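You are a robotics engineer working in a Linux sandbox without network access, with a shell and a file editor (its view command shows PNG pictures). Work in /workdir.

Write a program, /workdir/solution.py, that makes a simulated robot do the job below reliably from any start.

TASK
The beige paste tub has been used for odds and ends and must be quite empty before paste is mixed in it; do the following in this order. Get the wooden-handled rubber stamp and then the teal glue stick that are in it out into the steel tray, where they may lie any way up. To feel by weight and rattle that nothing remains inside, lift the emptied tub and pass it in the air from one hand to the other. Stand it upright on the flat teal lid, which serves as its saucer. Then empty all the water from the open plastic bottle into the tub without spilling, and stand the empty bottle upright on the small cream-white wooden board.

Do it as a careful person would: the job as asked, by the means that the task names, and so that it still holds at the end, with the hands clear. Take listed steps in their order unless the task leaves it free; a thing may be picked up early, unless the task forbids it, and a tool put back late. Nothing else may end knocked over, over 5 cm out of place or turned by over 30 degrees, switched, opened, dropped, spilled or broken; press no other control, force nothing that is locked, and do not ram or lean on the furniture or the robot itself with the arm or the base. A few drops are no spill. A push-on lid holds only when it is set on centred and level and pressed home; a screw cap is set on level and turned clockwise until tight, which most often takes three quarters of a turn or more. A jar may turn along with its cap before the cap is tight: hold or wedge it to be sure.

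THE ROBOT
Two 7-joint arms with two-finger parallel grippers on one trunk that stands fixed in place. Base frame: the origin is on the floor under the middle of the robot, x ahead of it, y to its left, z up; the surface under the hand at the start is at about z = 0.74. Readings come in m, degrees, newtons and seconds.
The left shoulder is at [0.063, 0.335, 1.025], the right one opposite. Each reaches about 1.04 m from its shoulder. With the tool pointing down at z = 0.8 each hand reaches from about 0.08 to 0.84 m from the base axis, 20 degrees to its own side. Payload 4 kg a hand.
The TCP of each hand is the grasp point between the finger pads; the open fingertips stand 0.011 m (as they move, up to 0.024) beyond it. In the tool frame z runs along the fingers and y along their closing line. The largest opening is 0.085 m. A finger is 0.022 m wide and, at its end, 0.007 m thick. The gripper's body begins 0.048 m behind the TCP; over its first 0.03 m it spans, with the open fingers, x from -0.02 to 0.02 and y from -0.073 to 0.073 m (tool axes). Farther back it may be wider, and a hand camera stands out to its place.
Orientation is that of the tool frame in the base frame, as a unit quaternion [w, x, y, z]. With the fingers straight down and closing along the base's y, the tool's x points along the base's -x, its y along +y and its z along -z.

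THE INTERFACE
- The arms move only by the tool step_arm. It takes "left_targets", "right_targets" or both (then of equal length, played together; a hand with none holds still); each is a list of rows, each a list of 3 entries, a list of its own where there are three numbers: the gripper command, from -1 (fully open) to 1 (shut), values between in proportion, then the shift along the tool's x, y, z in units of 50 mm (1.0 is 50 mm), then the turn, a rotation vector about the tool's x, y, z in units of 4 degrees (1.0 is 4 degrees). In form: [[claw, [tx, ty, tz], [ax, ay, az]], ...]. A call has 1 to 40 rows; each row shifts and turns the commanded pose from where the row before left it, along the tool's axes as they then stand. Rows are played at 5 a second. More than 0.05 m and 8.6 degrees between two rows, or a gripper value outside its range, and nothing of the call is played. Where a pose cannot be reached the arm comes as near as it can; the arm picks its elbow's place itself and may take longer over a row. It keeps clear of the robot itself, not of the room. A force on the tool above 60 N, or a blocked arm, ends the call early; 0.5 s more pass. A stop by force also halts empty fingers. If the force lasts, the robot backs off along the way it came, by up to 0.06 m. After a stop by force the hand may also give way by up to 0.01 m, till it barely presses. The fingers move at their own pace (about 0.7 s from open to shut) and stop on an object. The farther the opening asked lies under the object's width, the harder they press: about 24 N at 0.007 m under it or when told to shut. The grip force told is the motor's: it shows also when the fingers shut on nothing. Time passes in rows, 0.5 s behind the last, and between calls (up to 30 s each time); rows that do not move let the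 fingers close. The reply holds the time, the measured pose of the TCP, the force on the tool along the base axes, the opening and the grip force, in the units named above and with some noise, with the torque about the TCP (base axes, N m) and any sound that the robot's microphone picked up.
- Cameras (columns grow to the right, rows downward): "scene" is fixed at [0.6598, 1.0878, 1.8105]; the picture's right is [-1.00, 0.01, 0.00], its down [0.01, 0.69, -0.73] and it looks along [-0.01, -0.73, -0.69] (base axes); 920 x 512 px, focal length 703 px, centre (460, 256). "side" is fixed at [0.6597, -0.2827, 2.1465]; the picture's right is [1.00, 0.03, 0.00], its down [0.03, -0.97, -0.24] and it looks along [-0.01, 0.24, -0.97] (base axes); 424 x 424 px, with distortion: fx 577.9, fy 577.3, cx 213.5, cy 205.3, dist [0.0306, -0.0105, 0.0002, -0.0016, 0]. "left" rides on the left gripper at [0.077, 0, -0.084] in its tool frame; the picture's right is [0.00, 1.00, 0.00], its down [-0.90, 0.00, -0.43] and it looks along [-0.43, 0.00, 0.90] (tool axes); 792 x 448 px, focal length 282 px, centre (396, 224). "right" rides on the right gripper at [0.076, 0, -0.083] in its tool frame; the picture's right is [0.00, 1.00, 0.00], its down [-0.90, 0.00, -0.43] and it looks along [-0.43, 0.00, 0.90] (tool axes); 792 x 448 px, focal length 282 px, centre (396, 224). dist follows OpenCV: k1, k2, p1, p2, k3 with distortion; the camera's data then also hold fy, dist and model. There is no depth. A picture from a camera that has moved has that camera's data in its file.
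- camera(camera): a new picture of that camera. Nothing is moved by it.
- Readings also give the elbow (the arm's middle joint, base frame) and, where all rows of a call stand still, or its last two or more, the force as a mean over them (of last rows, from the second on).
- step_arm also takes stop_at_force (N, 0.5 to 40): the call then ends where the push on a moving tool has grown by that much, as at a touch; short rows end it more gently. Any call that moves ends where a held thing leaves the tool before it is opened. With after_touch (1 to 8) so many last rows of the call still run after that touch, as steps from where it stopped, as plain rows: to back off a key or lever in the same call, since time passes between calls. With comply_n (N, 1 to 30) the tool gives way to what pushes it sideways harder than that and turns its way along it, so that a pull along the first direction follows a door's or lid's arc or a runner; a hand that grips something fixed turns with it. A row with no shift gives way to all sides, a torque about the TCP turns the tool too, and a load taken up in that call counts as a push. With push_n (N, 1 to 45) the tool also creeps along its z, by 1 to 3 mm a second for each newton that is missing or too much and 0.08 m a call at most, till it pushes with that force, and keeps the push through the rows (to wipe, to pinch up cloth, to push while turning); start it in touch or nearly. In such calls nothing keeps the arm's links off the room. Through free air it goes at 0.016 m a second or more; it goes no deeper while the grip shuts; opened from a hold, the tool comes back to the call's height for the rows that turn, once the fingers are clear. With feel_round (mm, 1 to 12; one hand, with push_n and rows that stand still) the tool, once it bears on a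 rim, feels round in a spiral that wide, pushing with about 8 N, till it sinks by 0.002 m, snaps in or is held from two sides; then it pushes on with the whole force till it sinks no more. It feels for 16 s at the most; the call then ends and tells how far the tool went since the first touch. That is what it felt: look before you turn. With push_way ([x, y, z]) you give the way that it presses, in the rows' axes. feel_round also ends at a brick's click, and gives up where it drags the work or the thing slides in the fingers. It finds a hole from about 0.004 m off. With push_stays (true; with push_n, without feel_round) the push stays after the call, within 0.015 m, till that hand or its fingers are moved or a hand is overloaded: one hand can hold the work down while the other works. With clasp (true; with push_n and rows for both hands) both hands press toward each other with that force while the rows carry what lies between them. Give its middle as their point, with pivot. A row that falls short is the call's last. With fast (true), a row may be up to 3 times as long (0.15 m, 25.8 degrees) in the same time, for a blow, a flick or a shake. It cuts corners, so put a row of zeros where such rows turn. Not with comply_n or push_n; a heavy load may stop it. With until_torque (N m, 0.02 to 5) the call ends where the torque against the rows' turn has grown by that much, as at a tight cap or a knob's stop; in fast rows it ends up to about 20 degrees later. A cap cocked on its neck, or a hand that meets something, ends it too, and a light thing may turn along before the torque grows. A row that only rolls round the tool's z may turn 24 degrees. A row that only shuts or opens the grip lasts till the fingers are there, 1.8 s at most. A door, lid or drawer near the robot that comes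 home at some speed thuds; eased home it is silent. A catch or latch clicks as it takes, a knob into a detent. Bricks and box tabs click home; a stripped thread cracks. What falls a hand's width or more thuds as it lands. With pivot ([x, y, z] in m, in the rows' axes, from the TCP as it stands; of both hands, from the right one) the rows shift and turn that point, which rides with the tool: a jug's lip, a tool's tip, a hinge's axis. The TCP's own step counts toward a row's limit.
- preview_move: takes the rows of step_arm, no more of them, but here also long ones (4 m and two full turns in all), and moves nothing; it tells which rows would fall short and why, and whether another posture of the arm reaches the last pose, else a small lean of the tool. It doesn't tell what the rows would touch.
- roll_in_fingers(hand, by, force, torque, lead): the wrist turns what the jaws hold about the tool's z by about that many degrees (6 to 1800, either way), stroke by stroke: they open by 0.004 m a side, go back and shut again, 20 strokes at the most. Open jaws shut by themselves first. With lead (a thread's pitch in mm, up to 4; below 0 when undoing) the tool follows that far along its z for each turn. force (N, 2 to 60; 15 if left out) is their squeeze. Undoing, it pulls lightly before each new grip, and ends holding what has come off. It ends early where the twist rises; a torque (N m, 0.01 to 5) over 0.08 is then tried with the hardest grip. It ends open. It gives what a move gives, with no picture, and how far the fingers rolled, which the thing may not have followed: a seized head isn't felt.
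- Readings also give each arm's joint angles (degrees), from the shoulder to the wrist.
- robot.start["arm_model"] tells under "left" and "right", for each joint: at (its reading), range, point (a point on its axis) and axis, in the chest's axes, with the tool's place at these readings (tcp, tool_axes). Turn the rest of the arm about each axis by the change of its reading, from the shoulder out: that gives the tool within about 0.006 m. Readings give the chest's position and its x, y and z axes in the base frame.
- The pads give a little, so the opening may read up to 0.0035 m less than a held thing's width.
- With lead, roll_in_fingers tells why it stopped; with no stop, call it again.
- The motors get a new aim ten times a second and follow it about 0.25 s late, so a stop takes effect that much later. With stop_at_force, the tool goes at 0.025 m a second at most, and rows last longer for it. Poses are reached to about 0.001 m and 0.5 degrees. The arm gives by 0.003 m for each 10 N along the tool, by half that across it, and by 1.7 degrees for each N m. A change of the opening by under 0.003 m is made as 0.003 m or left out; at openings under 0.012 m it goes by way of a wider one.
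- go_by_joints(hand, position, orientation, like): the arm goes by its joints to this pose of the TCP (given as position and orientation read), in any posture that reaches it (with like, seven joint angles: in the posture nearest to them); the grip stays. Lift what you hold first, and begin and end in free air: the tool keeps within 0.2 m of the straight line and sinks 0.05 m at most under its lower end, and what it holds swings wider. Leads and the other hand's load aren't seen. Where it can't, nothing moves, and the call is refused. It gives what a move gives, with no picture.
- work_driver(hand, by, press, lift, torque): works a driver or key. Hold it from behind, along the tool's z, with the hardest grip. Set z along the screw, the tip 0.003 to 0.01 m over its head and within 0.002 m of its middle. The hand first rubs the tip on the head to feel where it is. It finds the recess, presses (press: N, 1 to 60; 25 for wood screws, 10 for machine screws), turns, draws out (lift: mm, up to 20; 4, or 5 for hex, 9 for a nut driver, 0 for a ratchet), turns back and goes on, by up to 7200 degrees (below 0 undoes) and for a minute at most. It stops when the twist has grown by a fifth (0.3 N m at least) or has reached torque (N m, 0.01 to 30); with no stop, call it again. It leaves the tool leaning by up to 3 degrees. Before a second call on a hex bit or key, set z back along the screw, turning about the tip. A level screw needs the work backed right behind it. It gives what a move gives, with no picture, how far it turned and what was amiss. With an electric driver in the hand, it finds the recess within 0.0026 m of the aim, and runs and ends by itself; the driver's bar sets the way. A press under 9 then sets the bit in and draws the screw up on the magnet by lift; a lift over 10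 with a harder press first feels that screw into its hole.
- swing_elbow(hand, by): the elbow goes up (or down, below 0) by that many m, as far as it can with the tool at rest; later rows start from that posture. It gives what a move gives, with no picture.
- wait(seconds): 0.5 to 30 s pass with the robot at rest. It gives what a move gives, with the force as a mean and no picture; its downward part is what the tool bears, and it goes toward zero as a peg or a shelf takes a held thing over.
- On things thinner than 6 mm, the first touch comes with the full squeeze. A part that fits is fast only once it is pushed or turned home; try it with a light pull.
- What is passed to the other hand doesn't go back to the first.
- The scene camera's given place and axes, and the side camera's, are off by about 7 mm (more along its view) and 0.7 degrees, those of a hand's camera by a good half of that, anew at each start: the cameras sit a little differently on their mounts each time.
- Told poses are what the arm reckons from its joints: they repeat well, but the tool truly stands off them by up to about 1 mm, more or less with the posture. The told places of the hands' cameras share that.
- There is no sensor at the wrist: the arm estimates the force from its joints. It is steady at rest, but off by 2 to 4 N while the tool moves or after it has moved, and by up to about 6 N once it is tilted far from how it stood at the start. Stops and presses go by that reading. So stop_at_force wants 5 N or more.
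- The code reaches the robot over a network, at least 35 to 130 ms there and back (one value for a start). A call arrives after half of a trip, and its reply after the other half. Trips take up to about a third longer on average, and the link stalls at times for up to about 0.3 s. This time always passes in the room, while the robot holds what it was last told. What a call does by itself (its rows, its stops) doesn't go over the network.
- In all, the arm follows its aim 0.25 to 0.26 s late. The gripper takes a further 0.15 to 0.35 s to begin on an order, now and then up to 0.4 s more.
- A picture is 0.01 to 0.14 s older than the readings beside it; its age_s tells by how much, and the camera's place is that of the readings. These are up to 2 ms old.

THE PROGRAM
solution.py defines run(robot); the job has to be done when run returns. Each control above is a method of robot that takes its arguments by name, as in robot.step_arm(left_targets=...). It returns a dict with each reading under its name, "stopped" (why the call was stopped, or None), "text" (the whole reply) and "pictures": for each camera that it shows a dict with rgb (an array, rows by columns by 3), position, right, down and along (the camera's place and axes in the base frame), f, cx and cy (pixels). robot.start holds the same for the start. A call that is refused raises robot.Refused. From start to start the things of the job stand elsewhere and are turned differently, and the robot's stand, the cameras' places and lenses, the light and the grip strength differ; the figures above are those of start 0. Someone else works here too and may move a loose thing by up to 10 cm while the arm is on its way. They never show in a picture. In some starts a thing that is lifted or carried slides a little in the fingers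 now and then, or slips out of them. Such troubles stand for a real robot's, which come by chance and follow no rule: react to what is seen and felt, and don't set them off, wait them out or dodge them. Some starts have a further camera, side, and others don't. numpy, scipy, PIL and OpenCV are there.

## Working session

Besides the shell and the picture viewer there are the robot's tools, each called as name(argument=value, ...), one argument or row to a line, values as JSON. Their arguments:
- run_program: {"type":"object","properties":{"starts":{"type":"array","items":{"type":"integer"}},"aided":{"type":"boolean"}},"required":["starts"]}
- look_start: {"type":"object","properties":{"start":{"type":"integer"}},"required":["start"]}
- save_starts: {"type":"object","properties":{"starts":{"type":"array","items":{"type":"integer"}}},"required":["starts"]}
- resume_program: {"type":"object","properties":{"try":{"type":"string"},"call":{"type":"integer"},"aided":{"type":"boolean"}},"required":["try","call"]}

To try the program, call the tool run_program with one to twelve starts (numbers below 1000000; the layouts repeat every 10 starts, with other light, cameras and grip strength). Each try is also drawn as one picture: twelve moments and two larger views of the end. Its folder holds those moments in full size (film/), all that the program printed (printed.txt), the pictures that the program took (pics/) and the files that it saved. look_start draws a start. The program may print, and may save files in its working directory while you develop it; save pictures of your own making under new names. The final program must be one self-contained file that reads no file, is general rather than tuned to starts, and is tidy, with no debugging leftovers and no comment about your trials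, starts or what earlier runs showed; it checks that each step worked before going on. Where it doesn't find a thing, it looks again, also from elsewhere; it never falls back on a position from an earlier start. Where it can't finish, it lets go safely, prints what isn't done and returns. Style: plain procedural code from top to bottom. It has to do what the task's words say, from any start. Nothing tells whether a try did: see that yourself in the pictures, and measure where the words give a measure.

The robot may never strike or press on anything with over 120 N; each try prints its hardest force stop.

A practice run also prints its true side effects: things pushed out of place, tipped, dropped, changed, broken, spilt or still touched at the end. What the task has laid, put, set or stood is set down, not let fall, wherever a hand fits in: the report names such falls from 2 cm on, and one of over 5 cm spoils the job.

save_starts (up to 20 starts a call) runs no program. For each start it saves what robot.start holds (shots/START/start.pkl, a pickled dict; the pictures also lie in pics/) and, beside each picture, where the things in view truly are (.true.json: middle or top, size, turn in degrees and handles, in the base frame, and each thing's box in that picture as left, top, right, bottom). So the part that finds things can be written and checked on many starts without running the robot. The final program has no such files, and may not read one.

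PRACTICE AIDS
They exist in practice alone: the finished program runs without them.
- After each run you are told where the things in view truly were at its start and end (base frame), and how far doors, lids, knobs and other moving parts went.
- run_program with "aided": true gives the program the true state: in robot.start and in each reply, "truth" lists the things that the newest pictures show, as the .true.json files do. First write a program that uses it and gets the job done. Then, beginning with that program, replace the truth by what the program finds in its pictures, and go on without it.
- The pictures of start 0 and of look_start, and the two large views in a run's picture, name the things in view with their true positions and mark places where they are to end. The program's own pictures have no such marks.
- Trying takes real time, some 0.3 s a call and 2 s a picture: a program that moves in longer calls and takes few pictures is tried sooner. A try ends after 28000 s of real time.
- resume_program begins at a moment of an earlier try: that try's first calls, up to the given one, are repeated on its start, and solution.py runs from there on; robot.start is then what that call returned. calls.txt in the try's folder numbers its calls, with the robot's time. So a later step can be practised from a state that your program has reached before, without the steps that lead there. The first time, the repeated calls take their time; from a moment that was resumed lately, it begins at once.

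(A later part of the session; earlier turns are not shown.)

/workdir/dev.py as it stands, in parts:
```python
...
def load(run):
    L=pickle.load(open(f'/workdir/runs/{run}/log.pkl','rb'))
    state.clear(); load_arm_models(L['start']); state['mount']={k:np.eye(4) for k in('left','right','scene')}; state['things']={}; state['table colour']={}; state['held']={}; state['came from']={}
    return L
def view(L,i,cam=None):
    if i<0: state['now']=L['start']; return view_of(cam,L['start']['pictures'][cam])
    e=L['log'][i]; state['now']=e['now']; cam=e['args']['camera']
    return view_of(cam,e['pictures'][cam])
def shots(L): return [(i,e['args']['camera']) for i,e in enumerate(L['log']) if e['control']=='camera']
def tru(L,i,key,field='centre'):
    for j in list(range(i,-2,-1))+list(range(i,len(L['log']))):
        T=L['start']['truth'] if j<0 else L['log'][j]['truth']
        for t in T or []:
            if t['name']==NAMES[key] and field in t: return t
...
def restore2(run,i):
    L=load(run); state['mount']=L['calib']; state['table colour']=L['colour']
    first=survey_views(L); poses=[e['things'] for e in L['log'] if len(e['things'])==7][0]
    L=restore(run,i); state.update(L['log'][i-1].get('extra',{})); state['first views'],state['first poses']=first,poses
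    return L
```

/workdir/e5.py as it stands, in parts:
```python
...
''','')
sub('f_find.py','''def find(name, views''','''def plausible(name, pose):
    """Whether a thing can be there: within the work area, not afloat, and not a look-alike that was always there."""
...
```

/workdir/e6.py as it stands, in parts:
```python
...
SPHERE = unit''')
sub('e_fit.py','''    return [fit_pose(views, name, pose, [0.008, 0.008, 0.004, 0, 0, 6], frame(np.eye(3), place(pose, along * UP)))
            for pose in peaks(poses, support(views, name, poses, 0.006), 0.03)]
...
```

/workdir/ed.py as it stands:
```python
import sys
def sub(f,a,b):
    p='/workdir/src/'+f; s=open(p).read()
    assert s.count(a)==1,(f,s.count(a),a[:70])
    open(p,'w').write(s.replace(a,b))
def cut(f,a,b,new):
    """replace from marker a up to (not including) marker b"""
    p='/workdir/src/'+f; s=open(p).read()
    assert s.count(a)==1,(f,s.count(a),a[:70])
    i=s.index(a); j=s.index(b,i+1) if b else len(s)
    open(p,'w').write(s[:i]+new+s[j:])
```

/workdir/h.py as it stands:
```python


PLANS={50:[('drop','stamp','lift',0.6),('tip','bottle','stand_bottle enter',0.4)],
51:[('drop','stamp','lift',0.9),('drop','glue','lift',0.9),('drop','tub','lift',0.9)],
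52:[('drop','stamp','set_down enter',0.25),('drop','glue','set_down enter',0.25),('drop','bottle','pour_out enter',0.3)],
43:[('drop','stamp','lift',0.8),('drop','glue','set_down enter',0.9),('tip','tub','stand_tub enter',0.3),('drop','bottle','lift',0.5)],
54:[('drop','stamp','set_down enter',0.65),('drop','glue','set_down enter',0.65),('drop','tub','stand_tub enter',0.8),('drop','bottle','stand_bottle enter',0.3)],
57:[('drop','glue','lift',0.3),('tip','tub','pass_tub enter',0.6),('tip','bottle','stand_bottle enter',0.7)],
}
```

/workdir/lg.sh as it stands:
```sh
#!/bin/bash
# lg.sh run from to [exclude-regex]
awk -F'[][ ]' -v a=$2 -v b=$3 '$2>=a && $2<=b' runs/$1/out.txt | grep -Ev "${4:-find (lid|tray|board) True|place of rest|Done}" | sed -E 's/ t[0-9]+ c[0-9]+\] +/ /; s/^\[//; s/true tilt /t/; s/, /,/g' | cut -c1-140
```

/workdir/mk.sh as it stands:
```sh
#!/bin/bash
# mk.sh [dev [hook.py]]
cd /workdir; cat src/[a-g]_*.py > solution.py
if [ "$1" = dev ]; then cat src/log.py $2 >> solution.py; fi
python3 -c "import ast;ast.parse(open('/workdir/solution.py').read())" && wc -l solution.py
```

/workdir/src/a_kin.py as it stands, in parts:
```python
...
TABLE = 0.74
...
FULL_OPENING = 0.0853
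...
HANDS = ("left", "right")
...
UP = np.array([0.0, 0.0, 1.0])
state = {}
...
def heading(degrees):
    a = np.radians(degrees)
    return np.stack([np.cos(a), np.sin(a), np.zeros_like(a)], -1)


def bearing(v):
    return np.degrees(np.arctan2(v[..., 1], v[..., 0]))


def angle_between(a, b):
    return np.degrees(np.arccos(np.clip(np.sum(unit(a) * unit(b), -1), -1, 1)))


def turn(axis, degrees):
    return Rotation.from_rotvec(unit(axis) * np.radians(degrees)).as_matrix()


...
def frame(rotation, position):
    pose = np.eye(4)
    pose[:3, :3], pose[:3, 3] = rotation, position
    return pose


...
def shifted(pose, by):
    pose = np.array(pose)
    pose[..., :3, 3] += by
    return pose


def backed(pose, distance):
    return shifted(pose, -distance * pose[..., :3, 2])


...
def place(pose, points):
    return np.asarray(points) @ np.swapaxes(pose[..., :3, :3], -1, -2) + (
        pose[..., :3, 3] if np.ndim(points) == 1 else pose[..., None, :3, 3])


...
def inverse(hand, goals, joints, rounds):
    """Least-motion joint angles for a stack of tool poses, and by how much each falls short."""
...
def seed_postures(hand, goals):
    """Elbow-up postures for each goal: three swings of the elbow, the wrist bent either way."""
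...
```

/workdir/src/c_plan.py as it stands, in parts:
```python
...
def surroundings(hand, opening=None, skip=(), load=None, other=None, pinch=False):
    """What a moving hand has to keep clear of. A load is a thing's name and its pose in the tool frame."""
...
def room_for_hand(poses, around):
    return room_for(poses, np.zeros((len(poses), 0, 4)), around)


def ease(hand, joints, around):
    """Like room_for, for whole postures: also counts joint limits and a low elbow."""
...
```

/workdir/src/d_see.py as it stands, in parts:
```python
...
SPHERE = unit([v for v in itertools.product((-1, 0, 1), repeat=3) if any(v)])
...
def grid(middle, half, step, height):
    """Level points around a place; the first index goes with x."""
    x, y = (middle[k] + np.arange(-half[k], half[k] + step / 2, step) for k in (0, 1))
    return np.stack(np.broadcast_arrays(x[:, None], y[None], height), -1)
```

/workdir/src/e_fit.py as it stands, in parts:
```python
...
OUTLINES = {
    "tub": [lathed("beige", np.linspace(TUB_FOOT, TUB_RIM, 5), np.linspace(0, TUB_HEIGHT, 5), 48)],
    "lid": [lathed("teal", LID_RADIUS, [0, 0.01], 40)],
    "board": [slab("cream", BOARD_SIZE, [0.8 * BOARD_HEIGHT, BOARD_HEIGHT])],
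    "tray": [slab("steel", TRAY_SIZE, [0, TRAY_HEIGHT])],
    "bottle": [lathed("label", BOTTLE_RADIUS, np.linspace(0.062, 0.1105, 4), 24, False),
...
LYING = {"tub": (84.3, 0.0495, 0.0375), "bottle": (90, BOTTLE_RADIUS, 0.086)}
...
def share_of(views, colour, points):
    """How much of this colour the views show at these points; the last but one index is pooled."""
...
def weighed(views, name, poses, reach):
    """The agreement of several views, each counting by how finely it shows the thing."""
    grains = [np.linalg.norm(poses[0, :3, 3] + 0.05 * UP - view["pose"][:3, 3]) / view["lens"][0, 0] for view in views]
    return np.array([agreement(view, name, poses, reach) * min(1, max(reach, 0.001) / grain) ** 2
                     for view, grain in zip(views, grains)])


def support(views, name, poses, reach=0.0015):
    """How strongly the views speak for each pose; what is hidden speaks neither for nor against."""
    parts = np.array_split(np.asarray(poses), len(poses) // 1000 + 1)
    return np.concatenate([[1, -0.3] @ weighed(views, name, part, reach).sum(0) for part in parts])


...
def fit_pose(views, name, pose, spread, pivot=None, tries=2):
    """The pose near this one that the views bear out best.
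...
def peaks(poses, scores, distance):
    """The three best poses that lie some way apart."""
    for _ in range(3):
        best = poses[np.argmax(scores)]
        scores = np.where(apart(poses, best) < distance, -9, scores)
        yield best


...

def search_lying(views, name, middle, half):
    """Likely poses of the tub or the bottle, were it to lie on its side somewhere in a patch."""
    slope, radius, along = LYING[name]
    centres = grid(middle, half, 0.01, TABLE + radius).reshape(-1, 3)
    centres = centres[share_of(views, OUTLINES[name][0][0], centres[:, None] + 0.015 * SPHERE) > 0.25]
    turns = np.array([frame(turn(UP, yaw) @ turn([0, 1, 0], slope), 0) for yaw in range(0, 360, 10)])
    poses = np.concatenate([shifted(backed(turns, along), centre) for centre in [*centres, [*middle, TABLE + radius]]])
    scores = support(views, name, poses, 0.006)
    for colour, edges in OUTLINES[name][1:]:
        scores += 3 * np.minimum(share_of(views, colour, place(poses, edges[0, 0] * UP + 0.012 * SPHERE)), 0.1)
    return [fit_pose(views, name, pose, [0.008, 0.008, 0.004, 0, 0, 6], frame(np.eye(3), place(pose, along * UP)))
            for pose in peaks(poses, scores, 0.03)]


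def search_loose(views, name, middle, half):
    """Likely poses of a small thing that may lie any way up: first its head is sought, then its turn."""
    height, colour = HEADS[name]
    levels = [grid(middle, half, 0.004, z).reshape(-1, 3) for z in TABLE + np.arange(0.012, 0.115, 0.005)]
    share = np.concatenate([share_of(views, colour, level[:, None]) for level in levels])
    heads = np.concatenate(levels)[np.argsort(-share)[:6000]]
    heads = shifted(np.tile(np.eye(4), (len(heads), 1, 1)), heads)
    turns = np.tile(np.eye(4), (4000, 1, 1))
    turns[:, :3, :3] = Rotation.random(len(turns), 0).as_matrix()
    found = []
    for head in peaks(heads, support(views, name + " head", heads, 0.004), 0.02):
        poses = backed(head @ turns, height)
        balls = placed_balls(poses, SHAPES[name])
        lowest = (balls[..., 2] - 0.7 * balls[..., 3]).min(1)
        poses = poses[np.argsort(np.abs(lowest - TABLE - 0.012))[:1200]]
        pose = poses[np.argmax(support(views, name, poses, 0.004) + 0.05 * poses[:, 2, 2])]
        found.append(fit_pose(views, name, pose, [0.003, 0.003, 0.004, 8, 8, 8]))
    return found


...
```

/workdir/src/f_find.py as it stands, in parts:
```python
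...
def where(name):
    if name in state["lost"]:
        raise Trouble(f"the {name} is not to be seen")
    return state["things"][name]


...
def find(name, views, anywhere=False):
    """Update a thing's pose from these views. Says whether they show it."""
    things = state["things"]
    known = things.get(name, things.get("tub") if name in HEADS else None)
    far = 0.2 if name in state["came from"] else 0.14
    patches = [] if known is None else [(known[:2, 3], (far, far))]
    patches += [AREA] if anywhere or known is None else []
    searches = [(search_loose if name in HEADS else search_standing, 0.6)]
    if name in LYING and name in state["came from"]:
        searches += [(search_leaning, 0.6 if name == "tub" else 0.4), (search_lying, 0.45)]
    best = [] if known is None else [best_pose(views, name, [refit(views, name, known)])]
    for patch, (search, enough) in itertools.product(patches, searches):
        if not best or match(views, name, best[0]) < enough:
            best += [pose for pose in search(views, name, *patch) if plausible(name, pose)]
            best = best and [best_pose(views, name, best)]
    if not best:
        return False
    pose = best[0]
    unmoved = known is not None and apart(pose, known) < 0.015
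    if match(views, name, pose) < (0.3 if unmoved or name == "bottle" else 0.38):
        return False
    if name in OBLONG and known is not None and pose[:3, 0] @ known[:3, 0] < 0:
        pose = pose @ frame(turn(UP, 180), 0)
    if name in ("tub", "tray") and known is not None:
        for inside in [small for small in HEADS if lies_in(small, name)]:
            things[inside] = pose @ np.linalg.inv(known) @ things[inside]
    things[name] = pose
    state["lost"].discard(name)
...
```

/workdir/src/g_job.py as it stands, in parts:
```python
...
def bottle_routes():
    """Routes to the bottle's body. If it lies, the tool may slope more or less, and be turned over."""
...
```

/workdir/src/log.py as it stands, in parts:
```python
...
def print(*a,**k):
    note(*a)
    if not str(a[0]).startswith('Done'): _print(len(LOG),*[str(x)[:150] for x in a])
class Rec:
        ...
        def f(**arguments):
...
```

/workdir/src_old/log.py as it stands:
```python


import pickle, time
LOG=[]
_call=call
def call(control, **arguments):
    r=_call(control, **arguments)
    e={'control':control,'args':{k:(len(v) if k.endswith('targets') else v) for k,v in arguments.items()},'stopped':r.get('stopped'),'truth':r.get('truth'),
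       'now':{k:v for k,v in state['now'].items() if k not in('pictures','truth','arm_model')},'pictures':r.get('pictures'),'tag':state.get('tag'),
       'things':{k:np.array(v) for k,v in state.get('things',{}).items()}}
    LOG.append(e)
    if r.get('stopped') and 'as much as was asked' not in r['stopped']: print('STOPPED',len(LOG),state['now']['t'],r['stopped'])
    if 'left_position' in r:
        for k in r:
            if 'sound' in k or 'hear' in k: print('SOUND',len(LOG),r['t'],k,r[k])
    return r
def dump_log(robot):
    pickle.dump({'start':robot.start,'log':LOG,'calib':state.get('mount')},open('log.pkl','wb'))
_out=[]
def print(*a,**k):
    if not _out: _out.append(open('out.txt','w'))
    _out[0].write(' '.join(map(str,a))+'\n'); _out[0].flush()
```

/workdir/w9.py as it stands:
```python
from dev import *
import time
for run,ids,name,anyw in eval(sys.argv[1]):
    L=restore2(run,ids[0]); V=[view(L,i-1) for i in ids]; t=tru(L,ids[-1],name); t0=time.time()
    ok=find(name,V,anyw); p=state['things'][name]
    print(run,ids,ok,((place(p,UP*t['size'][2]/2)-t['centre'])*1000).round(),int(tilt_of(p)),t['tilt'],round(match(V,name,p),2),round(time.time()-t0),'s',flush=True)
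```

```bash
cd /workdir && grep -l "find bottle True.*90d" runs/01[67]*/out.txt; grep -h "find \(bottle\|tub\).* true tilt \(90\|8[0-9]\)" runs/016*/out.txt runs/017_start5[0-4]/out.txt runs/017_start43/out.txt | cut -c1-120; python3 - <<'E'
from dev import *
L=restore2('017_start57',209)
V=[view(L,i-1) for i in (209,210,211)]
name='bottle'; views=V
slope, radius, along = LYING[name]
centres = grid(*AREA, 0.01, TABLE + radius).reshape(-1, 3)
P=centres[:, None] + 0.015 * SPHERE
sh=share_of(views, 'label', P); f=share_of(state['first views'],'label',P)
d=np.linalg.norm(centres[:,:2]-(np.array([0.835,-0.025])-0.02*heading(np.float64(-11))[:2]),axis=1)
print(sh[d<0.01],f[d<0.01])
for th in (0.1,0.2,0.3): print(th,(sh-f>th).sum())
centres=centres[sh-f>0.2]
turns = np.array([frame(turn(UP, yaw) @ turn([0, 1, 0], slope), 0) for yaw in range(0, 360, 10)])
poses = np.concatenate([shifted(backed(turns, along), centre) for centre in centres])
w=np.concatenate([weighed(views,name,p,0.006).sum(0) for p in np.array_split(poses,len(poses)//1000+1)],1)
near=(np.linalg.norm(place(poses,0.106*UP)-[0.835,-0.025,0.771],axis=1)<0.012)&(np.abs(bearing(poses[:,:3,2])+11)<8)
print(w[:,near])
for nm,s in (('sup',w[0]-0.3*w[1]),('fit',w[0]),('sup.1',w[0]-0.12*w[1]),('ratio',w[0]/(w[1]+0.5))):
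    o=np.argsort(-s); print(nm,np.flatnonzero(near[o])[:2],[(place(poses[k],0.106*UP)[:2].round(2).tolist(),float(s[k].round(2))) for k in o[:5]])
E
```

```text
runs/016_start40/out.txt
runs/017_start50/out.txt
runs/017_start57/out.txt
[221 t442 c128]   find bottle False [0.857, 0.166, 0.74] 74d ERR [-3, 55, -2] true tilt 90 q0.04
[224 t460 c153]   find bottle False [0.857, 0.166, 0.74] 74d ERR [-3, 55, -2] true tilt 90 q0.04
[227 t487 c175]   find bottle False [0.857, 0.166, 0.74] 74d ERR [-3, 55, -2] true tilt 90 q0.03
[230 t515 c205]   find bottle False [0.857, 0.166, 0.74] 74d ERR [-3, 55, -2] true tilt 90 q0.04
[233 t548 c240]   find bottle False [0.857, 0.166, 0.74] 74d ERR [-3, 55, -2] true tilt 90 q0.04
[236 t582 c277]   find bottle True [0.815, 0.154, 0.772] 90d ERR [-1, 1, 1] true tilt 90 q0.44
[240 t614 c286]   find bottle False [0.815, 0.154, 0.772] 90d ERR [-1, 1, 1] true tilt 90 q0.19
[243 t634 c309]   find bottle True [0.816, 0.153, 0.772] 90d ERR [0, 1, 1] true tilt 90 q0.37
[247 t655 c319]   find bottle False [0.816, 0.153, 0.772] 90d ERR [0, 1, 1] true tilt 90 q0.16
[250 t673 c342]   find bottle True [0.816, 0.154, 0.773] 90d ERR [-1, 2, 2] true tilt 90 q0.42
[254 t694 c351]   find bottle False [0.816, 0.154, 0.773] 90d ERR [-1, 2, 2] true tilt 90 q0.17
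[257 t713 c375]   find bottle True [0.816, 0.154, 0.772] 90d ERR [-1, 2, 1] true tilt 90 q0.42
[261 t734 c384]   find bottle False [0.816, 0.154, 0.772] 90d ERR [-1, 2, 1] true tilt 90 q0.17
[264 t754 c408]   find bottle True [0.816, 0.153, 0.771] 90d ERR [-1, 1, 0] true tilt 90 q0.44
[268 t777 c417]   find bottle False [0.816, 0.153, 0.771] 90d ERR [-1, 1, 0] true tilt 90 q0.18
[271 t795 c439]   find bottle True [0.816, 0.154, 0.772] 90d ERR [-1, 1, 1] true tilt 90 q0.43
[275 t816 c448]   find bottle False [0.816, 0.154, 0.772] 90d ERR [-1, 1, 1] true tilt 90 q0.18
[278 t836 c455]   find bottle True [0.816, 0.153, 0.771] 90d ERR [-1, 1, 0] true tilt 90 q0.45
[202 t398 c127]   find bottle True [0.697, -0.081, 0.772] 90d ERR [-1, -3, 1] true tilt 90 q0.56
[206 t418 c143]   find bottle True [0.697, -0.081, 0.772] 90d ERR [-1, -3, 1] true tilt 90 q0.56
[211 t442 c157]   find bottle True [0.698, -0.077, 0.771] 90d ERR [0, -1, 0] true tilt 90 q0.67
[127 t281 c92]   find tub True [0.676, 0.058, 0.747] 16d ERR [1, 4, -6] true tilt 85 q0.51
[132 t297 c103]   find tub True [0.647, 0.035, 0.786] 84d ERR [1, 1, 1] true tilt 85 q0.88
[136 t305 c103]   find tub True [0.648, 0.036, 0.787] 84d ERR [2, 2, 2] true tilt 85 q0.82
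[0.9936 0.9936 0.9936] [0.8435 0.9042 0.9014]
0.1 1802
0.2 795
0.3 342
[]
sup [] [([0.48, -0.49], 0.1), ([0.46, -0.53], 0.06), ([0.6, -0.6], 0.06), ([0.61, -0.59], 0.06), ([0.6, -0.58], 0.05)]
fit [] [([0.78, -0.03], 0.62), ([0.82, -0.01], 0.62), ([0.82, -0.01], 0.59), ([0.78, -0.03], 0.59), ([0.82, -0.01], 0.59)]
sup.1 [] [([0.48, -0.49], 0.3), ([0.78, -0.03], 0.26), ([0.82, -0.01], 0.26), ([0.82, -0.01], 0.23), ([0.78, -0.03], 0.23)]
ratio [] [([0.48, -0.49], 0.27), ([0.47, -0.48], 0.2), ([0.46, -0.53], 0.19), ([0.48, -0.49], 0.19), ([0.4, -0.08], 0.18)]
```

```bash
cd /workdir && cat > e7.py <<'E'
from ed import *
cut('e_fit.py','def search_lying','def search_loose','''def search_lying(views, name, middle, half):
    """Likely poses of the tub or the bottle, were it to lie on its side: coarsely in a patch, then more finely."""
    slope, radius, along = LYING[name]

    def poses_in(middle, half, step):
        centres = grid(middle, half, step, TABLE + radius).reshape(-1, 3)
        share = share_of(views, OUTLINES[name][0][0], centres[:, None] + 0.015 * SPHERE)
        turns = [frame(turn(UP, yaw) @ turn([0, 1, 0], slope), 0) for yaw in np.arange(0, 360, 1000 * step)]
        return np.concatenate([shifted(backed(np.array(turns), along), centre)
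                               for centre in centres[share >= min(0.25, share.max())]])

    found, poses = [], poses_in(middle, half, 0.012)
    for peak in peaks(poses, support(views, name, poses, 0.007, 0.08), 0.18):
        near = poses_in(place(peak, along * UP), (0.045, 0.045), 0.005)
        pose = near[np.argmax(support(views, name, near, 0.003))]
        pivot = frame(np.eye(3), place(pose, along * UP))
        found.append(fit_pose(views, name, pose, [0.005, 0.005, 0.004, 0, 0, 4], pivot))
    return found


''')
sub('e_fit.py','def support(views, name, poses, reach=0.0015):','def support(views, name, poses, reach=0.0015, doubt=0.3):')
sub('e_fit.py','[1, -0.3] @','[1, -doubt] @')
sub('f_find.py','''(0.3 if unmoved or name == "bottle" else 0.38)''','''(0.3 if unmoved or (name == "bottle" and not state["came from"]) else 0.38)''')
E
python3 e7.py; python3 - <<'E'
from dev import *
for r,a,b in (('016_start40',215,240),('017_start50',196,204),('017_start57',120,134)):
    L=load(r); print(r,[(i+1,c) for i,c in shots(L) if a<i<b])
E
grep -l "\[127 t281" runs/01[67]*/out.txt;  grep -l "\[202 t398" runs/01[67]*/out.txt
```

```text
016_start40 [(219, 'left'), (220, 'right'), (221, 'scene'), (223, 'left'), (226, 'right'), (229, 'left'), (232, 'right'), (235, 'left'), (238, 'left'), (239, 'right'), (240, 'scene')]
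017_start50 [(200, 'left'), (201, 'right'), (202, 'scene'), (204, 'left')]
017_start57 [(122, 'left'), (123, 'right'), (124, 'scene'), (127, 'left'), (128, 'right'), (129, 'scene')]
runs/017_start43/out.txt
runs/016_start44/out.txt
runs/017_start50/out.txt
```

```bash
cd /workdir && grep -n "true tilt 8" runs/016_start4[0-5]/out.txt runs/017_start43/out.txt | cut -c1-130; python3 w9.py "[('017_start57',[209,210,211],'bottle',True),('017_start57',[209,210,211],'bottle',False),('016_start40',[219,220,221],'bottle',False),('016_start40',[238,239,240],'bottle',False),('017_start50',[200,201,202],'bottle',False),('017_start43',[125,126,127],'tub',False)]"
```

```text
runs/016_start42/out.txt:113:[228 t458 c145]   hold bottle [0.94, 0.224, 0.816] 9d ERR [0, 1, 0] true tilt 8 q0.23->0.40 by 15mm 9
runs/016_start45/out.txt:29:[37 t99 c58]   find stamp True [0.346, 0.226, 0.759] 91d ERR [4, 0, -1] true tilt 89 q0.51
runs/016_start45/out.txt:45:[54 t135 c68]   find stamp True [0.346, 0.225, 0.758] 92d ERR [4, -1, -2] true tilt 89 q0.51
runs/016_start45/out.txt:75:[117 t238 c87]   find stamp True [0.345, 0.225, 0.756] 91d ERR [3, -1, -4] true tilt 89 q0.52
runs/016_start45/out.txt:89:[135 t281 c106]   find stamp True [0.344, 0.225, 0.756] 89d ERR [2, -1, -4] true tilt 89 q0.53
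runs/016_start45/out.txt:105:[157 t325 c124]   find stamp True [0.344, 0.224, 0.754] 93d ERR [2, -2, -6] true tilt 89 q0.51
runs/016_start45/out.txt:149:[263 t522 c169]   find stamp True [0.344, 0.223, 0.751] 93d ERR [2, -3, -9] true tilt 89 q0.55
runs/017_start43/out.txt:33:[52 t127 c60]   find stamp True [0.628, -0.063, 0.814] 0d ERR [1, 1, -1] true tilt 8 q0.56
runs/017_start43/out.txt:74:[127 t281 c92]   find tub True [0.676, 0.058, 0.747] 16d ERR [1, 4, -6] true tilt 85 q0.51
runs/017_start43/out.txt:79:[132 t297 c103]   find tub True [0.647, 0.035, 0.786] 84d ERR [1, 1, 1] true tilt 85 q0.88
runs/017_start43/out.txt:81:[136 t305 c103]   find tub True [0.648, 0.036, 0.787] 84d ERR [2, 2, 2] true tilt 85 q0.82
runs/017_start43/out.txt:86:[148 t328 c107]   hold tub [0.648, 0.034, 0.845] 84d ERR [0, 1, -1] true tilt 85 q0.35->0.75 by 5mm 2d
017_start57 [209, 210, 211] True [ 0. -0.  0.] 89 90 0.43 27 s
017_start57 [209, 210, 211] False [-47. 171.  18.] 62 90 0.0 9 s
016_start40 [219, 220, 221] False [-3. 55. -2.] 74 90 0.04 10 s
016_start40 [238, 239, 240] False [-1.  1.  1.] 89 90 0.19 9 s
017_start50 [200, 201, 202] True [-1. -3.  1.] 89 90 0.56 9 s
017_start43 [125, 126, 127] True [ 1.  4. -6.] 15 85 0.51 2 s
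```

```bash
cd /workdir && cat > e8.py <<'E'
from ed import *
sub('f_find.py','''        searches += [(search_leaning, 0.6 if name == "tub" else 0.4), (search_lying, 0.45)]
''','''        searches += [(search, 0.6 if name == "tub" else 0.42) for search in (search_leaning, search_lying)]
''')
E
python3 e8.py; cat h.py hook.py > hh.py; ./mk.sh dev hh.py
```

```text
1785 solution.py
```

run_program(
  starts=[52,54,57,51],
  aided=true,
)

```text
start 52: the program ran to its end; ended at 685 s after 316 calls; force stops 0; side effects: none; picture: runs/018_start52/film.png
truly, at the start (base frame, m): rubber stamp middle [0.694, -0.063, 0.791], turned -142.0 degrees; steel tray top [0.536, 0.218, 0.744], turned -166.0 degrees; glue stick middle [0.654, -0.095, 0.808], turned -139.0 degrees; paste tub middle [0.682, -0.071, 0.778], turned -140.0 degrees; tub lid middle [0.501, -0.102, 0.746], turned 33.0 degrees; water bottle middle [0.677, -0.263, 0.846], turned 96.0 degrees; primed board middle [0.952, 0.233, 0.744], turned -142.0 degrees
truly, at the end (base frame, m): rubber stamp middle [0.468, 0.203, 0.76], turned 15.0 degrees; steel tray top [0.536, 0.218, 0.744], turned -166.0 degrees; glue stick middle [0.531, 0.217, 0.757], turned 170.0 degrees; paste tub middle [0.501, -0.102, 0.791], turned -55.0 degrees; tub lid middle [0.501, -0.102, 0.746], turned 33.0 degrees; water bottle middle [0.951, 0.232, 0.854], turned 158.0 degrees; primed board middle [0.952, 0.233, 0.744], turned -142.0 degrees; sponge middle [0.481, -0.452, 0.756]; paper ball middle [0.453, -0.551, 0.755]; paper ball middle [0.579, -0.367, 0.757]
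truly, parts that move: shavings drawer slides from 0 (shut) to 46 (open) mm: 0 at the start, 0 to 0 on the way, 0 at the end; sharpener crank turns from 0 (shut) to 360 (open) degrees: 0 at the start, 0 to 0 on the way, 0 at the end
31 Trying again, as the stamp has slipped out of the right hand.
47 Trying again, as the right hand was stopped: stopped in row 11 (right hand): the force on the tool changed by as much as was asked; the commanded pose
91 Trying again, as the glue has slipped out of the right hand.
108 STOPPED stopped in row 5 (right hand): the held thing left the tool; the commanded pose is now the measured one
108 Trying again, as the glue has slipped out of the right hand.
120 Trying again, as the right hand was stopped: stopped in row 11 (right hand): the force on the tool changed by as much as was asked; the commanded pose
219 Trying again, as the bottle has slipped in the left hand.

start 54: the program ran to its end; ended at 827 s after 204 calls; force stops 0; side effects: glue stick on the floor; ruler was pushed out of place; picture: runs/018_start54/film.png
truly, at the start (base frame, m): rubber stamp middle [0.659, -0.098, 0.791], turned -142.0 degrees; steel tray top [0.501, 0.182, 0.744], turned -166.0 degrees; glue stick middle [0.619, -0.13, 0.808], turned -139.0 degrees; paste tub middle [0.647, -0.106, 0.778], turned -140.0 degrees; tub lid middle [0.523, -0.202, 0.746], turned 93.0 degrees; water bottle middle [0.874, -0.365, 0.846], turned 101.0 degrees; primed board middle [0.919, 0.12, 0.744], turned 92.0 degrees; paper ball middle [0.544, -0.402, 0.757]; sponge middle [0.445, -0.488, 0.756]
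truly, at the end (base frame, m): rubber stamp middle [0.434, 0.166, 0.76], turned -165.0 degrees; steel tray top [0.501, 0.183, 0.744], turned -166.0 degrees; glue stick middle [-1.95, 1.257, 0.013], turned -46.0 degrees; paste tub middle [0.647, -0.107, 0.778], turned -141.0 degrees; tub lid middle [0.523, -0.202, 0.746], turned 93.0 degrees; water bottle middle [0.874, -0.365, 0.846], turned 101.0 degrees; primed board middle [0.919, 0.12, 0.744], turned 92.0 degrees; sponge middle [0.445, -0.488, 0.756]; paper ball middle [0.418, -0.587, 0.755]; paper ball middle [0.544, -0.402, 0.757]; practice sheet middle [0.629, -0.53, 0.74], its own corners [[0.651, -0.403, 0.74], [0.502, -0.552, 0.74], [0.607, -0.656, 0.74], [0.755, -0.508, 0.74]], 100% lying open
31 Trying again, as the stamp has slipped out of the right hand.
75 Trying again, as the glue has slipped out of the right hand.
96 Trying again, as the glue is not to be seen.
114 Trying again, as the glue is not to be seen.
132 Trying again, as the glue is not to be seen.
150 Trying again, as the glue is not to be seen.
168 Trying again, as the glue is not to be seen.
186 Trying again, as the glue is not to be seen.
204 Trying again, as the glue is not to be seen.
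204 Not done: get the glue stick into the tray; pass the tub from hand to hand; stand the tub on its lid; pour the water into the tub; stand the bottle on the board

start 57: the program ran to its end; ended at 503 s after 236 calls; force stops 0; side effects: water bottle tipped; water bottle was dropped, not set down; picture: runs/018_start57/film.png
truly, at the start (base frame, m): rubber stamp middle [0.694, -0.063, 0.791], turned -142.0 degrees; steel tray top [0.536, 0.218, 0.744], turned -166.0 degrees; glue stick middle [0.654, -0.095, 0.808], turned -139.0 degrees; paste tub middle [0.682, -0.071, 0.778], turned -140.0 degrees; tub lid middle [0.402, -0.011, 0.746], turned 27.0 degrees; water bottle middle [0.769, -0.273, 0.846], turned 76.0 degrees; primed board middle [0.962, 0.236, 0.744], turned -152.0 degrees; paper ball middle [0.579, -0.367, 0.757]
truly, at the end (base frame, m): rubber stamp middle [0.478, 0.2, 0.783], turned -101.0 degrees; steel tray top [0.536, 0.218, 0.744], turned -166.0 degrees; glue stick middle [0.532, 0.238, 0.792], turned -110.0 degrees; paste tub middle [0.402, -0.011, 0.791], turned -72.0 degrees; tub lid middle [0.402, -0.011, 0.746], turned 27.0 degrees; water bottle middle [0.861, 0.298, 0.771], turned -60.0 degrees; primed board middle [0.962, 0.236, 0.744], turned -152.0 degrees; sponge middle [0.481, -0.453, 0.756]; paper ball middle [0.453, -0.551, 0.755]; paper ball middle [0.579, -0.367, 0.757]
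58 Trying again, as the glue has slipped out of the right hand.
102 Trying again, as the right hand was stopped: it fell short.
205 Trying again, as the bottle has slipped out of the left hand.
212 Trying again, as the right hand finds no way to the bottle.
216 Trying again, as the left hand finds no way to the bottle.
220 Trying again, as the right hand finds no way to the bottle.
224 Trying again, as the left hand finds no way to the bottle.
228 Trying again, as the right hand finds no way to the bottle.
232 Trying again, as the left hand finds no way to the bottle.
236 Trying again, as the right hand finds no way to the bottle.
236 Not done: stand the bottle on the board

start 51: the program ran to its end; ended at 557 s after 268 calls; force stops 0; side effects: none; picture: runs/018_start51/film.png
truly, at the start (base frame, m): rubber stamp middle [0.623, -0.063, 0.791], turned -142.0 degrees; steel tray top [0.466, 0.218, 0.744], turned -166.0 degrees; glue stick middle [0.583, -0.095, 0.808], turned -139.0 degrees; paste tub middle [0.611, -0.071, 0.778], turned -140.0 degrees; tub lid middle [0.448, -0.133, 0.746], turned -5.0 degrees; water bottle middle [0.528, -0.288, 0.846], turned 46.0 degrees; primed board middle [0.88, 0.132, 0.744], turned 28.0 degrees; steel tray middle [0.466, 0.218, 0.753], turned -166.0 degrees; pot sharpener middle [0.532, 0.231, 0.76], turned -135.0 degrees; ruler middle [0.611, 0.28, 0.764], turned -112.0 degrees; paper ball middle [0.509, -0.367, 0.757]
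truly, at the end (base frame, m): rubber stamp middle [0.4, 0.201, 0.783], turned -84.0 degrees; steel tray top [0.466, 0.218, 0.744], turned -166.0 degrees; glue stick middle [0.465, 0.218, 0.792], turned -133.0 degrees; paste tub middle [0.448, -0.132, 0.791], turned -156.0 degrees; tub lid middle [0.448, -0.133, 0.746], turned -5.0 degrees; water bottle middle [0.881, 0.132, 0.855], turned 127.0 degrees; primed board middle [0.882, 0.133, 0.744], turned 29.0 degrees; sponge middle [0.41, -0.453, 0.756]; paper ball middle [0.383, -0.551, 0.755]; paper ball middle [0.509, -0.367, 0.757]; practice sheet middle [0.593, -0.494, 0.74], its own corners [[0.615, -0.368, 0.74], [0.467, -0.516, 0.74], [0.571, -0.621, 0.74], [0.72, -0.472, 0.74]], 100% lying open; pot sharpener middle [0.532, 0.231, 0.76], turned -135.0 degrees; sharpener crank middle [0.443, -0.759, 0.801], turned to 0.0 degrees (shut 0.0, open 360.0); steel tray middle [0.466, 0.218, 0.753], turned -166.0 degrees; ruler middle [0.611, 0.28, 0.764], turned -112.0 degrees; shavings drawer middle [0.485, -0.71, 0.763], slid to 0.0 (shut 0.0, open 0.046)
truly, parts that move: shavings drawer slides from 0 (shut) to 46 (open) mm: 0 at the start, 0 to 0 on the way, 0 at the end; sharpener crank turns from 0 (shut) to 360 (open) degrees: 0 at the start, 0 to 0 on the way, 0 at the end
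27 Trying again, as the stamp has slipped out of the right hand.
85 Trying again, as the glue has slipped out of the right hand.
127 Trying again, as the tub has slipped out of the right hand.
230 STOPPED stopped in row 27 (left hand): the held thing left the tool; the commanded pose is now the measured one
230 Trying again, as the bottle has slipped in the left hand.
```

```bash
cd /workdir && ./lg.sh 018_start51 222 268; echo; ./lg.sh 018_start52 30 135; cat w3.py
```

```text
223 hold bottle [0.373,-0.257,1.002] 134d ERR [0,1,0] t134 q0.53->0.53 by 0mm 0d
230 STOPPED stopped in row 27 (left hand): the held thing left the tool; the commanded pose is now the measured one
230 enter FAILED left the board 351
230 Trying again,as the bottle has slipped in the left hand.
233 enter right a view n233 k68 s2.38 1 [0.75,-0.13,0.95] y75 p10 dq1
236 hold bottle [0.763,0.101,0.796] 7d ERR [0,0,1] t7 q0.07->0.64 by 87mm 4d
240 find tub True [0.448,-0.13,0.753] 0d ERR [0,2,-1] t0 q0.80
240 find glue True [0.465,0.219,0.823] 0d ERR [0,1,0] t0 q0.72
240 find stamp True [0.404,0.202,0.806] 0d ERR [4,1,1] t0 q0.52
242 enter left the board n339 k12 s0.99 1 [0.9,0.12,1.03] y-33 p15 dq9
243 enter right a view n216 k65 s2.29 1 [0.78,-0.05,0.98] y60 p25 dq1
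246 hold bottle [0.88,0.137,0.828] 0d ERR [0,1,0] t1 q0.48->0.55 by 2mm 1d
251 hold bottle [0.881,0.136,0.766] 1d ERR [0,2,-1] t1 q0.34->0.39 by 2mm 1d
255 touch left -1.2mm calls 2
258 hold bottle [0.883,0.135,0.746] 1d ERR [0,2,-2] t0 q0.31->0.34 by 1mm 1d
263 find bottle True [0.881,0.135,0.748] 0d ERR [0,3,0] t0 q0.47
268 find tub True [0.448,-0.13,0.753] 0d ERR [0,2,-1] t0 q0.80
268 find bottle True [0.882,0.133,0.748] 0d ERR [1,1,0] t0 q0.38
268 find glue True [0.466,0.218,0.823] 0d ERR [1,0,0] t0 q0.72
268 find stamp True [0.402,0.203,0.806] 0d ERR [2,2,1] t0 q0.56

30 HOOK ('drop','stamp','set_down enter',0.25)
31 SOUND heard: thud
31 enter FAILED right the tray 808
31 Trying again,as the stamp has slipped out of the right hand.
37 find tub True [0.683,-0.072,0.74] 0d ERR [1,-1,-1] t0 q0.75
37 find bottle True [0.677,-0.263,0.74] 0d ERR [0,0,1] t0 q0.36
37 find glue True [0.66,-0.091,0.824] 0d ERR [1,0,2] t0 q0.70
37 find stamp True [0.541,0.084,0.762] 105d ERR [47,-10,6] t89 q0.47
39 enter right the stamp n1519 k261 s1.01 1 [0.54,0.08,0.89] y141 p70 dq11
42 find stamp True [0.502,0.091,0.756] 116d ERR [8,-3,0] t89 q0.40
43 enter right the stamp n1751 k189 s1.18 1 [0.5,0.09,0.89] y49 p69 dq14
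46 find stamp True [0.494,0.095,0.753] 89d ERR [0,1,-3] t89 q0.66
47 take right stamp 0.046 [0.6,-1.4,0.5]
47 Trying again,as the right hand was stopped: stopped in row 11 (right hand): the force on the tool changed by as much as was asked; the co
53 find tub True [0.683,-0.071,0.74] 0d ERR [1,0,-1] t0 q0.76
53 find bottle True [0.678,-0.262,0.74] 0d ERR [1,1,1] t0 q0.48
53 find glue True [0.66,-0.089,0.825] 0d ERR [1,2,2] t0 q0.72
53 find stamp True [0.497,0.095,0.757] 87d ERR [-1,1,1] t89 q0.62
55 enter right the stamp n1498 k124 s1.16 1 [0.5,0.09,0.89] y-31 p70 dq12
58 find stamp True [0.497,0.095,0.755] 89d ERR [-1,1,-1] t89 q0.71
60 take right stamp 0.0312 [-0.6,0.0,-3.2]
66 enter right the tray n740 k21 s0.85 1 [0.47,0.18,0.85] y106 p69 dq7
73 touch right 0.2mm calls 2
78 find stamp True [0.473,0.182,0.757] 90d ERR [0,1,-3] t89 q0.59
80 enter right the glue n1085 k180 s1.27 1 [0.66,-0.09,0.96] y41 p70 dq16
83 find tub True [0.684,-0.07,0.74] 0d ERR [2,1,-1] t0 q0.69
83 find glue True [0.658,-0.091,0.822] 0d ERR [-1,0,-1] t0 q0.69
85 take right glue 0.0244 [0.3,-0.7,-1.1]
90 HOOK ('drop','glue','set_down enter',0.25)
91 SOUND heard: thud
91 enter FAILED right the tray 558
91 Trying again,as the glue has slipped out of the right hand.
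97 find tub True [0.682,-0.071,0.74] 0d ERR [0,0,-1] t0 q0.77
97 find bottle True [0.677,-0.262,0.74] 0d ERR [0,1,1] t0 q0.49
97 find glue True [0.585,-0.096,0.751] 91d ERR [0,0,-1] t90 q0.69
97 find stamp True [0.476,0.182,0.758] 89d ERR [3,1,-2] t89 q0.53
99 enter right the glue n1050 k204 s1.16 1 [0.59,-0.1,0.89] y70 p70 dq16
102 find glue True [0.585,-0.095,0.754] 94d ERR [-1,1,4] t90 q0.66
104 take right glue 0.0248 [-0.1,-2.4,-0.5]
108 STOPPED stopped in row 5 (right hand): the held thing left the tool; the commanded pose is now the measured one
108 Trying again,as the glue has slipped out of the right hand.
114 find tub True [0.684,-0.072,0.74] 0d ERR [0,0,-1] t0 q0.69
114 find bottle True [0.678,-0.262,0.74] 0d ERR [1,1,1] t0 q0.49
114 find glue True [0.612,-0.1,0.751] 91d ERR [0,0,0] t90 q0.65
114 find stamp True [0.476,0.181,0.758] 88d ERR [3,0,-2] t89 q0.52
116 enter right the glue n331 k172 s-0.71 1 [0.61,-0.1,0.89] y30 p70 dq17
119 find glue True [0.61,-0.101,0.75] 88d ERR [-2,-1,-3] t90 q0.62
120 take right glue 0.04 [-1.0,-0.6,-0.6]
120 Trying again,as the right hand was stopped: stopped in row 11 (right hand): the force on the tool changed by as much as was asked; the c
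126 find tub True [0.687,-0.072,0.74] 0d ERR [1,0,-1] t0 q0.73
126 find bottle True [0.677,-0.262,0.74] 0d ERR [0,1,1] t0 q0.48
126 find glue True [0.607,-0.098,0.751] 92d ERR [1,1,-1] t90 q0.65
126 find stamp True [0.476,0.181,0.759] 88d ERR [3,0,-1] t89 q0.52
128 enter right the glue n537 k186 s-0.27 1 [0.61,-0.1,0.89] y49 p80 dq16
131 find glue True [0.606,-0.096,0.754] 92d ERR [0,2,2] t90 q0.63
133 take right glue 0.0244 [-1.1,-0.4,-1.4]
from dev import *
L=load(sys.argv[1]); hand=sys.argv[2]; a,b=map(int,sys.argv[3:5]); name=sys.argv[5] if len(sys.argv)>5 else 'bottle'
for i in range(a-1,min(b,len(L['log']))):
    e=L['log'][i]; n=e['now']; state['now']=n; p=pose_of(hand)
    T=[(t['centre'],t.get('tilt')) for t in e['truth'] or [] if t['name']==NAMES[name] and 'centre' in t]
    print(i+1,e['control'],*e['args'].values(),round(n['t'],1),np.round(n[hand+'_position'],3),f"y{bearing(p[:3,2]):.0f} p{90-angle_between(p[:3,2],-UP):.0f}",n[hand+'_gripper_width'],n[hand+'_grasp_force'],n[hand+'_wrist_force'],*T)
```

```bash
cd /workdir && ./lg.sh 018_start57 196 222; ./lg.sh 018_start57 95 112; python3 - <<'E'
from dev import *
L=restore2('018_start57',213)
p=where('bottle'); print(p[:3,3],p[:3,2],tru(L,212,'bottle'))
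R=bottle_routes()
for hand in HANDS:
    ar=surroundings(hand,FULL_OPENING,['bottle'])
    r=room_for_hand(R[:,-1],ar); print(hand,(r>0).sum(),len(r))
    for k in np.flatnonzero(r>0):
        g=R[k]; seeds,of=seed_postures(hand,g[-1:]); j,miss=inverse(hand,np.tile(g[-1],(len(seeds),1,1)),seeds,30)
        j0,miss0=inverse(hand,np.tile(g[0],(len(seeds),1,1)),j,30)
        if hand=='left': print(k,f"y{bearing(g[-1,:3,2]):.0f} p{90-angle_between(g[-1,:3,2],-UP):.0f}",r[k].round(2),miss.min().round(3),ease(hand,j,ar).max().round(2),miss0.min().round(3),ease(hand,j0,ar).max().round(2))
E
```

```text
198 hold bottle [0.55,-0.016,1.0] 133d ERR [0,-1,0] t132 q0.47->0.51 by 2mm 0d
204 HOOK ('tip','bottle','stand_bottle enter',0.7)
205 SOUND heard: thud
205 enter FAILED left the board 257
205 Trying again,as the bottle has slipped out of the left hand.
211 find tub True [0.402,-0.012,0.753] 0d ERR [0,-1,-1] t0 q0.73
211 find bottle True [0.765,0.245,0.77] 90d ERR [-3,-1,-1] t90 q0.70
211 find glue True [0.531,0.234,0.823] 0d ERR [-1,-4,0] t0 q0.70
211 find stamp True [0.479,0.197,0.806] 0d ERR [1,-3,1] t0 q0.55
212 enter FAILED right the bottle 0
212 Trying again,as the right hand finds no way to the bottle.
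215 find tub True [0.402,-0.012,0.753] 0d ERR [0,-1,-1] t0 q0.74
215 find bottle True [0.765,0.245,0.77] 90d ERR [-3,-1,-1] t90 q0.70
215 find glue True [0.531,0.234,0.823] 0d ERR [-1,-4,0] t0 q0.69
215 find stamp True [0.478,0.198,0.806] 0d ERR [0,-2,1] t0 q0.55
216 enter FAILED left the bottle 0
216 Trying again,as the left hand finds no way to the bottle.
219 find tub True [0.402,-0.012,0.753] 0d ERR [0,-1,-1] t0 q0.73
219 find bottle True [0.766,0.245,0.771] 90d ERR [-2,-1,0] t90 q0.70
219 find glue True [0.531,0.234,0.823] 0d ERR [-1,-4,0] t0 q0.69
219 find stamp True [0.478,0.198,0.806] 0d ERR [0,-2,1] t0 q0.54
220 enter FAILED right the bottle 0
220 Trying again,as the right hand finds no way to the bottle.
96 take right tub 0.0064 [1.6,1.0,0.7]
101 HOOK ('tip','tub','pass_tub enter',0.6)
102 enter FAILED right the other hand 342
102 Trying again,as the right hand was stopped: it fell short.
105 enter left a view n403 k30 s2.01 1 [0.53,0.14,0.99] y-75 p45 dq1
108 hold tub [0.546,-0.006,0.828] 49d ERR [0,-1,2] t47 q0.40->0.73 by 4mm 2d
112 find bottle True [0.77,-0.272,0.74] 0d ERR [1,1,1] t0 q0.59
112 find glue True [0.531,0.236,0.823] 0d ERR [-1,-2,0] t0 q0.69
112 find stamp True [0.48,0.198,0.806] 0d ERR [2,-2,1] t0 q0.53
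[0.7654 0.245  0.7703] [0.8724 0.4889 0.    ] {'name': 'water bottle', 'centre': [0.861, 0.298, 0.771], 'size': [0.064, 0.064, 0.213], 'yaw': -60.0, 'tilt': 90, 'foot_top_z': [0.731, 0.811]}
left 18 144
11 y-95 p72 1.0 0.24 -27.3 0.209 -0.12
12 y-151 p80 1.0 0.241 -15.79 0.183 -0.12
13 y154 p72 1.0 0.22 -1.19 0.271 -0.12
35 y-95 p72 1.0 0.418 -38.68 0.43 -24.98
36 y-151 p80 1.0 0.414 -56.72 0.435 -45.95
37 y154 p72 1.0 0.406 -62.4 0.449 -45.14
59 y-115 p65 1.0 0.434 -47.08 0.447 -17.71
60 y-151 p70 1.0 0.439 -37.2 0.289 -0.12
61 y174 p65 1.0 0.37 -17.48 0.309 -0.12
83 y-115 p65 1.0 0.458 -51.65 0.47 -37.23
84 y-151 p70 1.0 0.451 -67.1 0.475 -57.51
85 y174 p65 1.0 0.448 -74.23 0.505 -62.94
107 y-127 p57 0.73 0.48 -63.43 0.494 -0.15
108 y-151 p60 0.81 0.489 -75.71 0.302 -0.12
109 y-175 p57 0.73 0.497 -64.2 0.322 -0.12
131 y-127 p57 1.0 0.498 -61.98 0.513 -47.07
132 y-151 p60 1.0 0.491 -74.19 0.517 -64.92
133 y-175 p57 1.0 0.495 -86.81 0.548 -79.35
right 18 144
```

```bash
cd /workdir && ./mk.sh dev
```

```text
1743 solution.py
```

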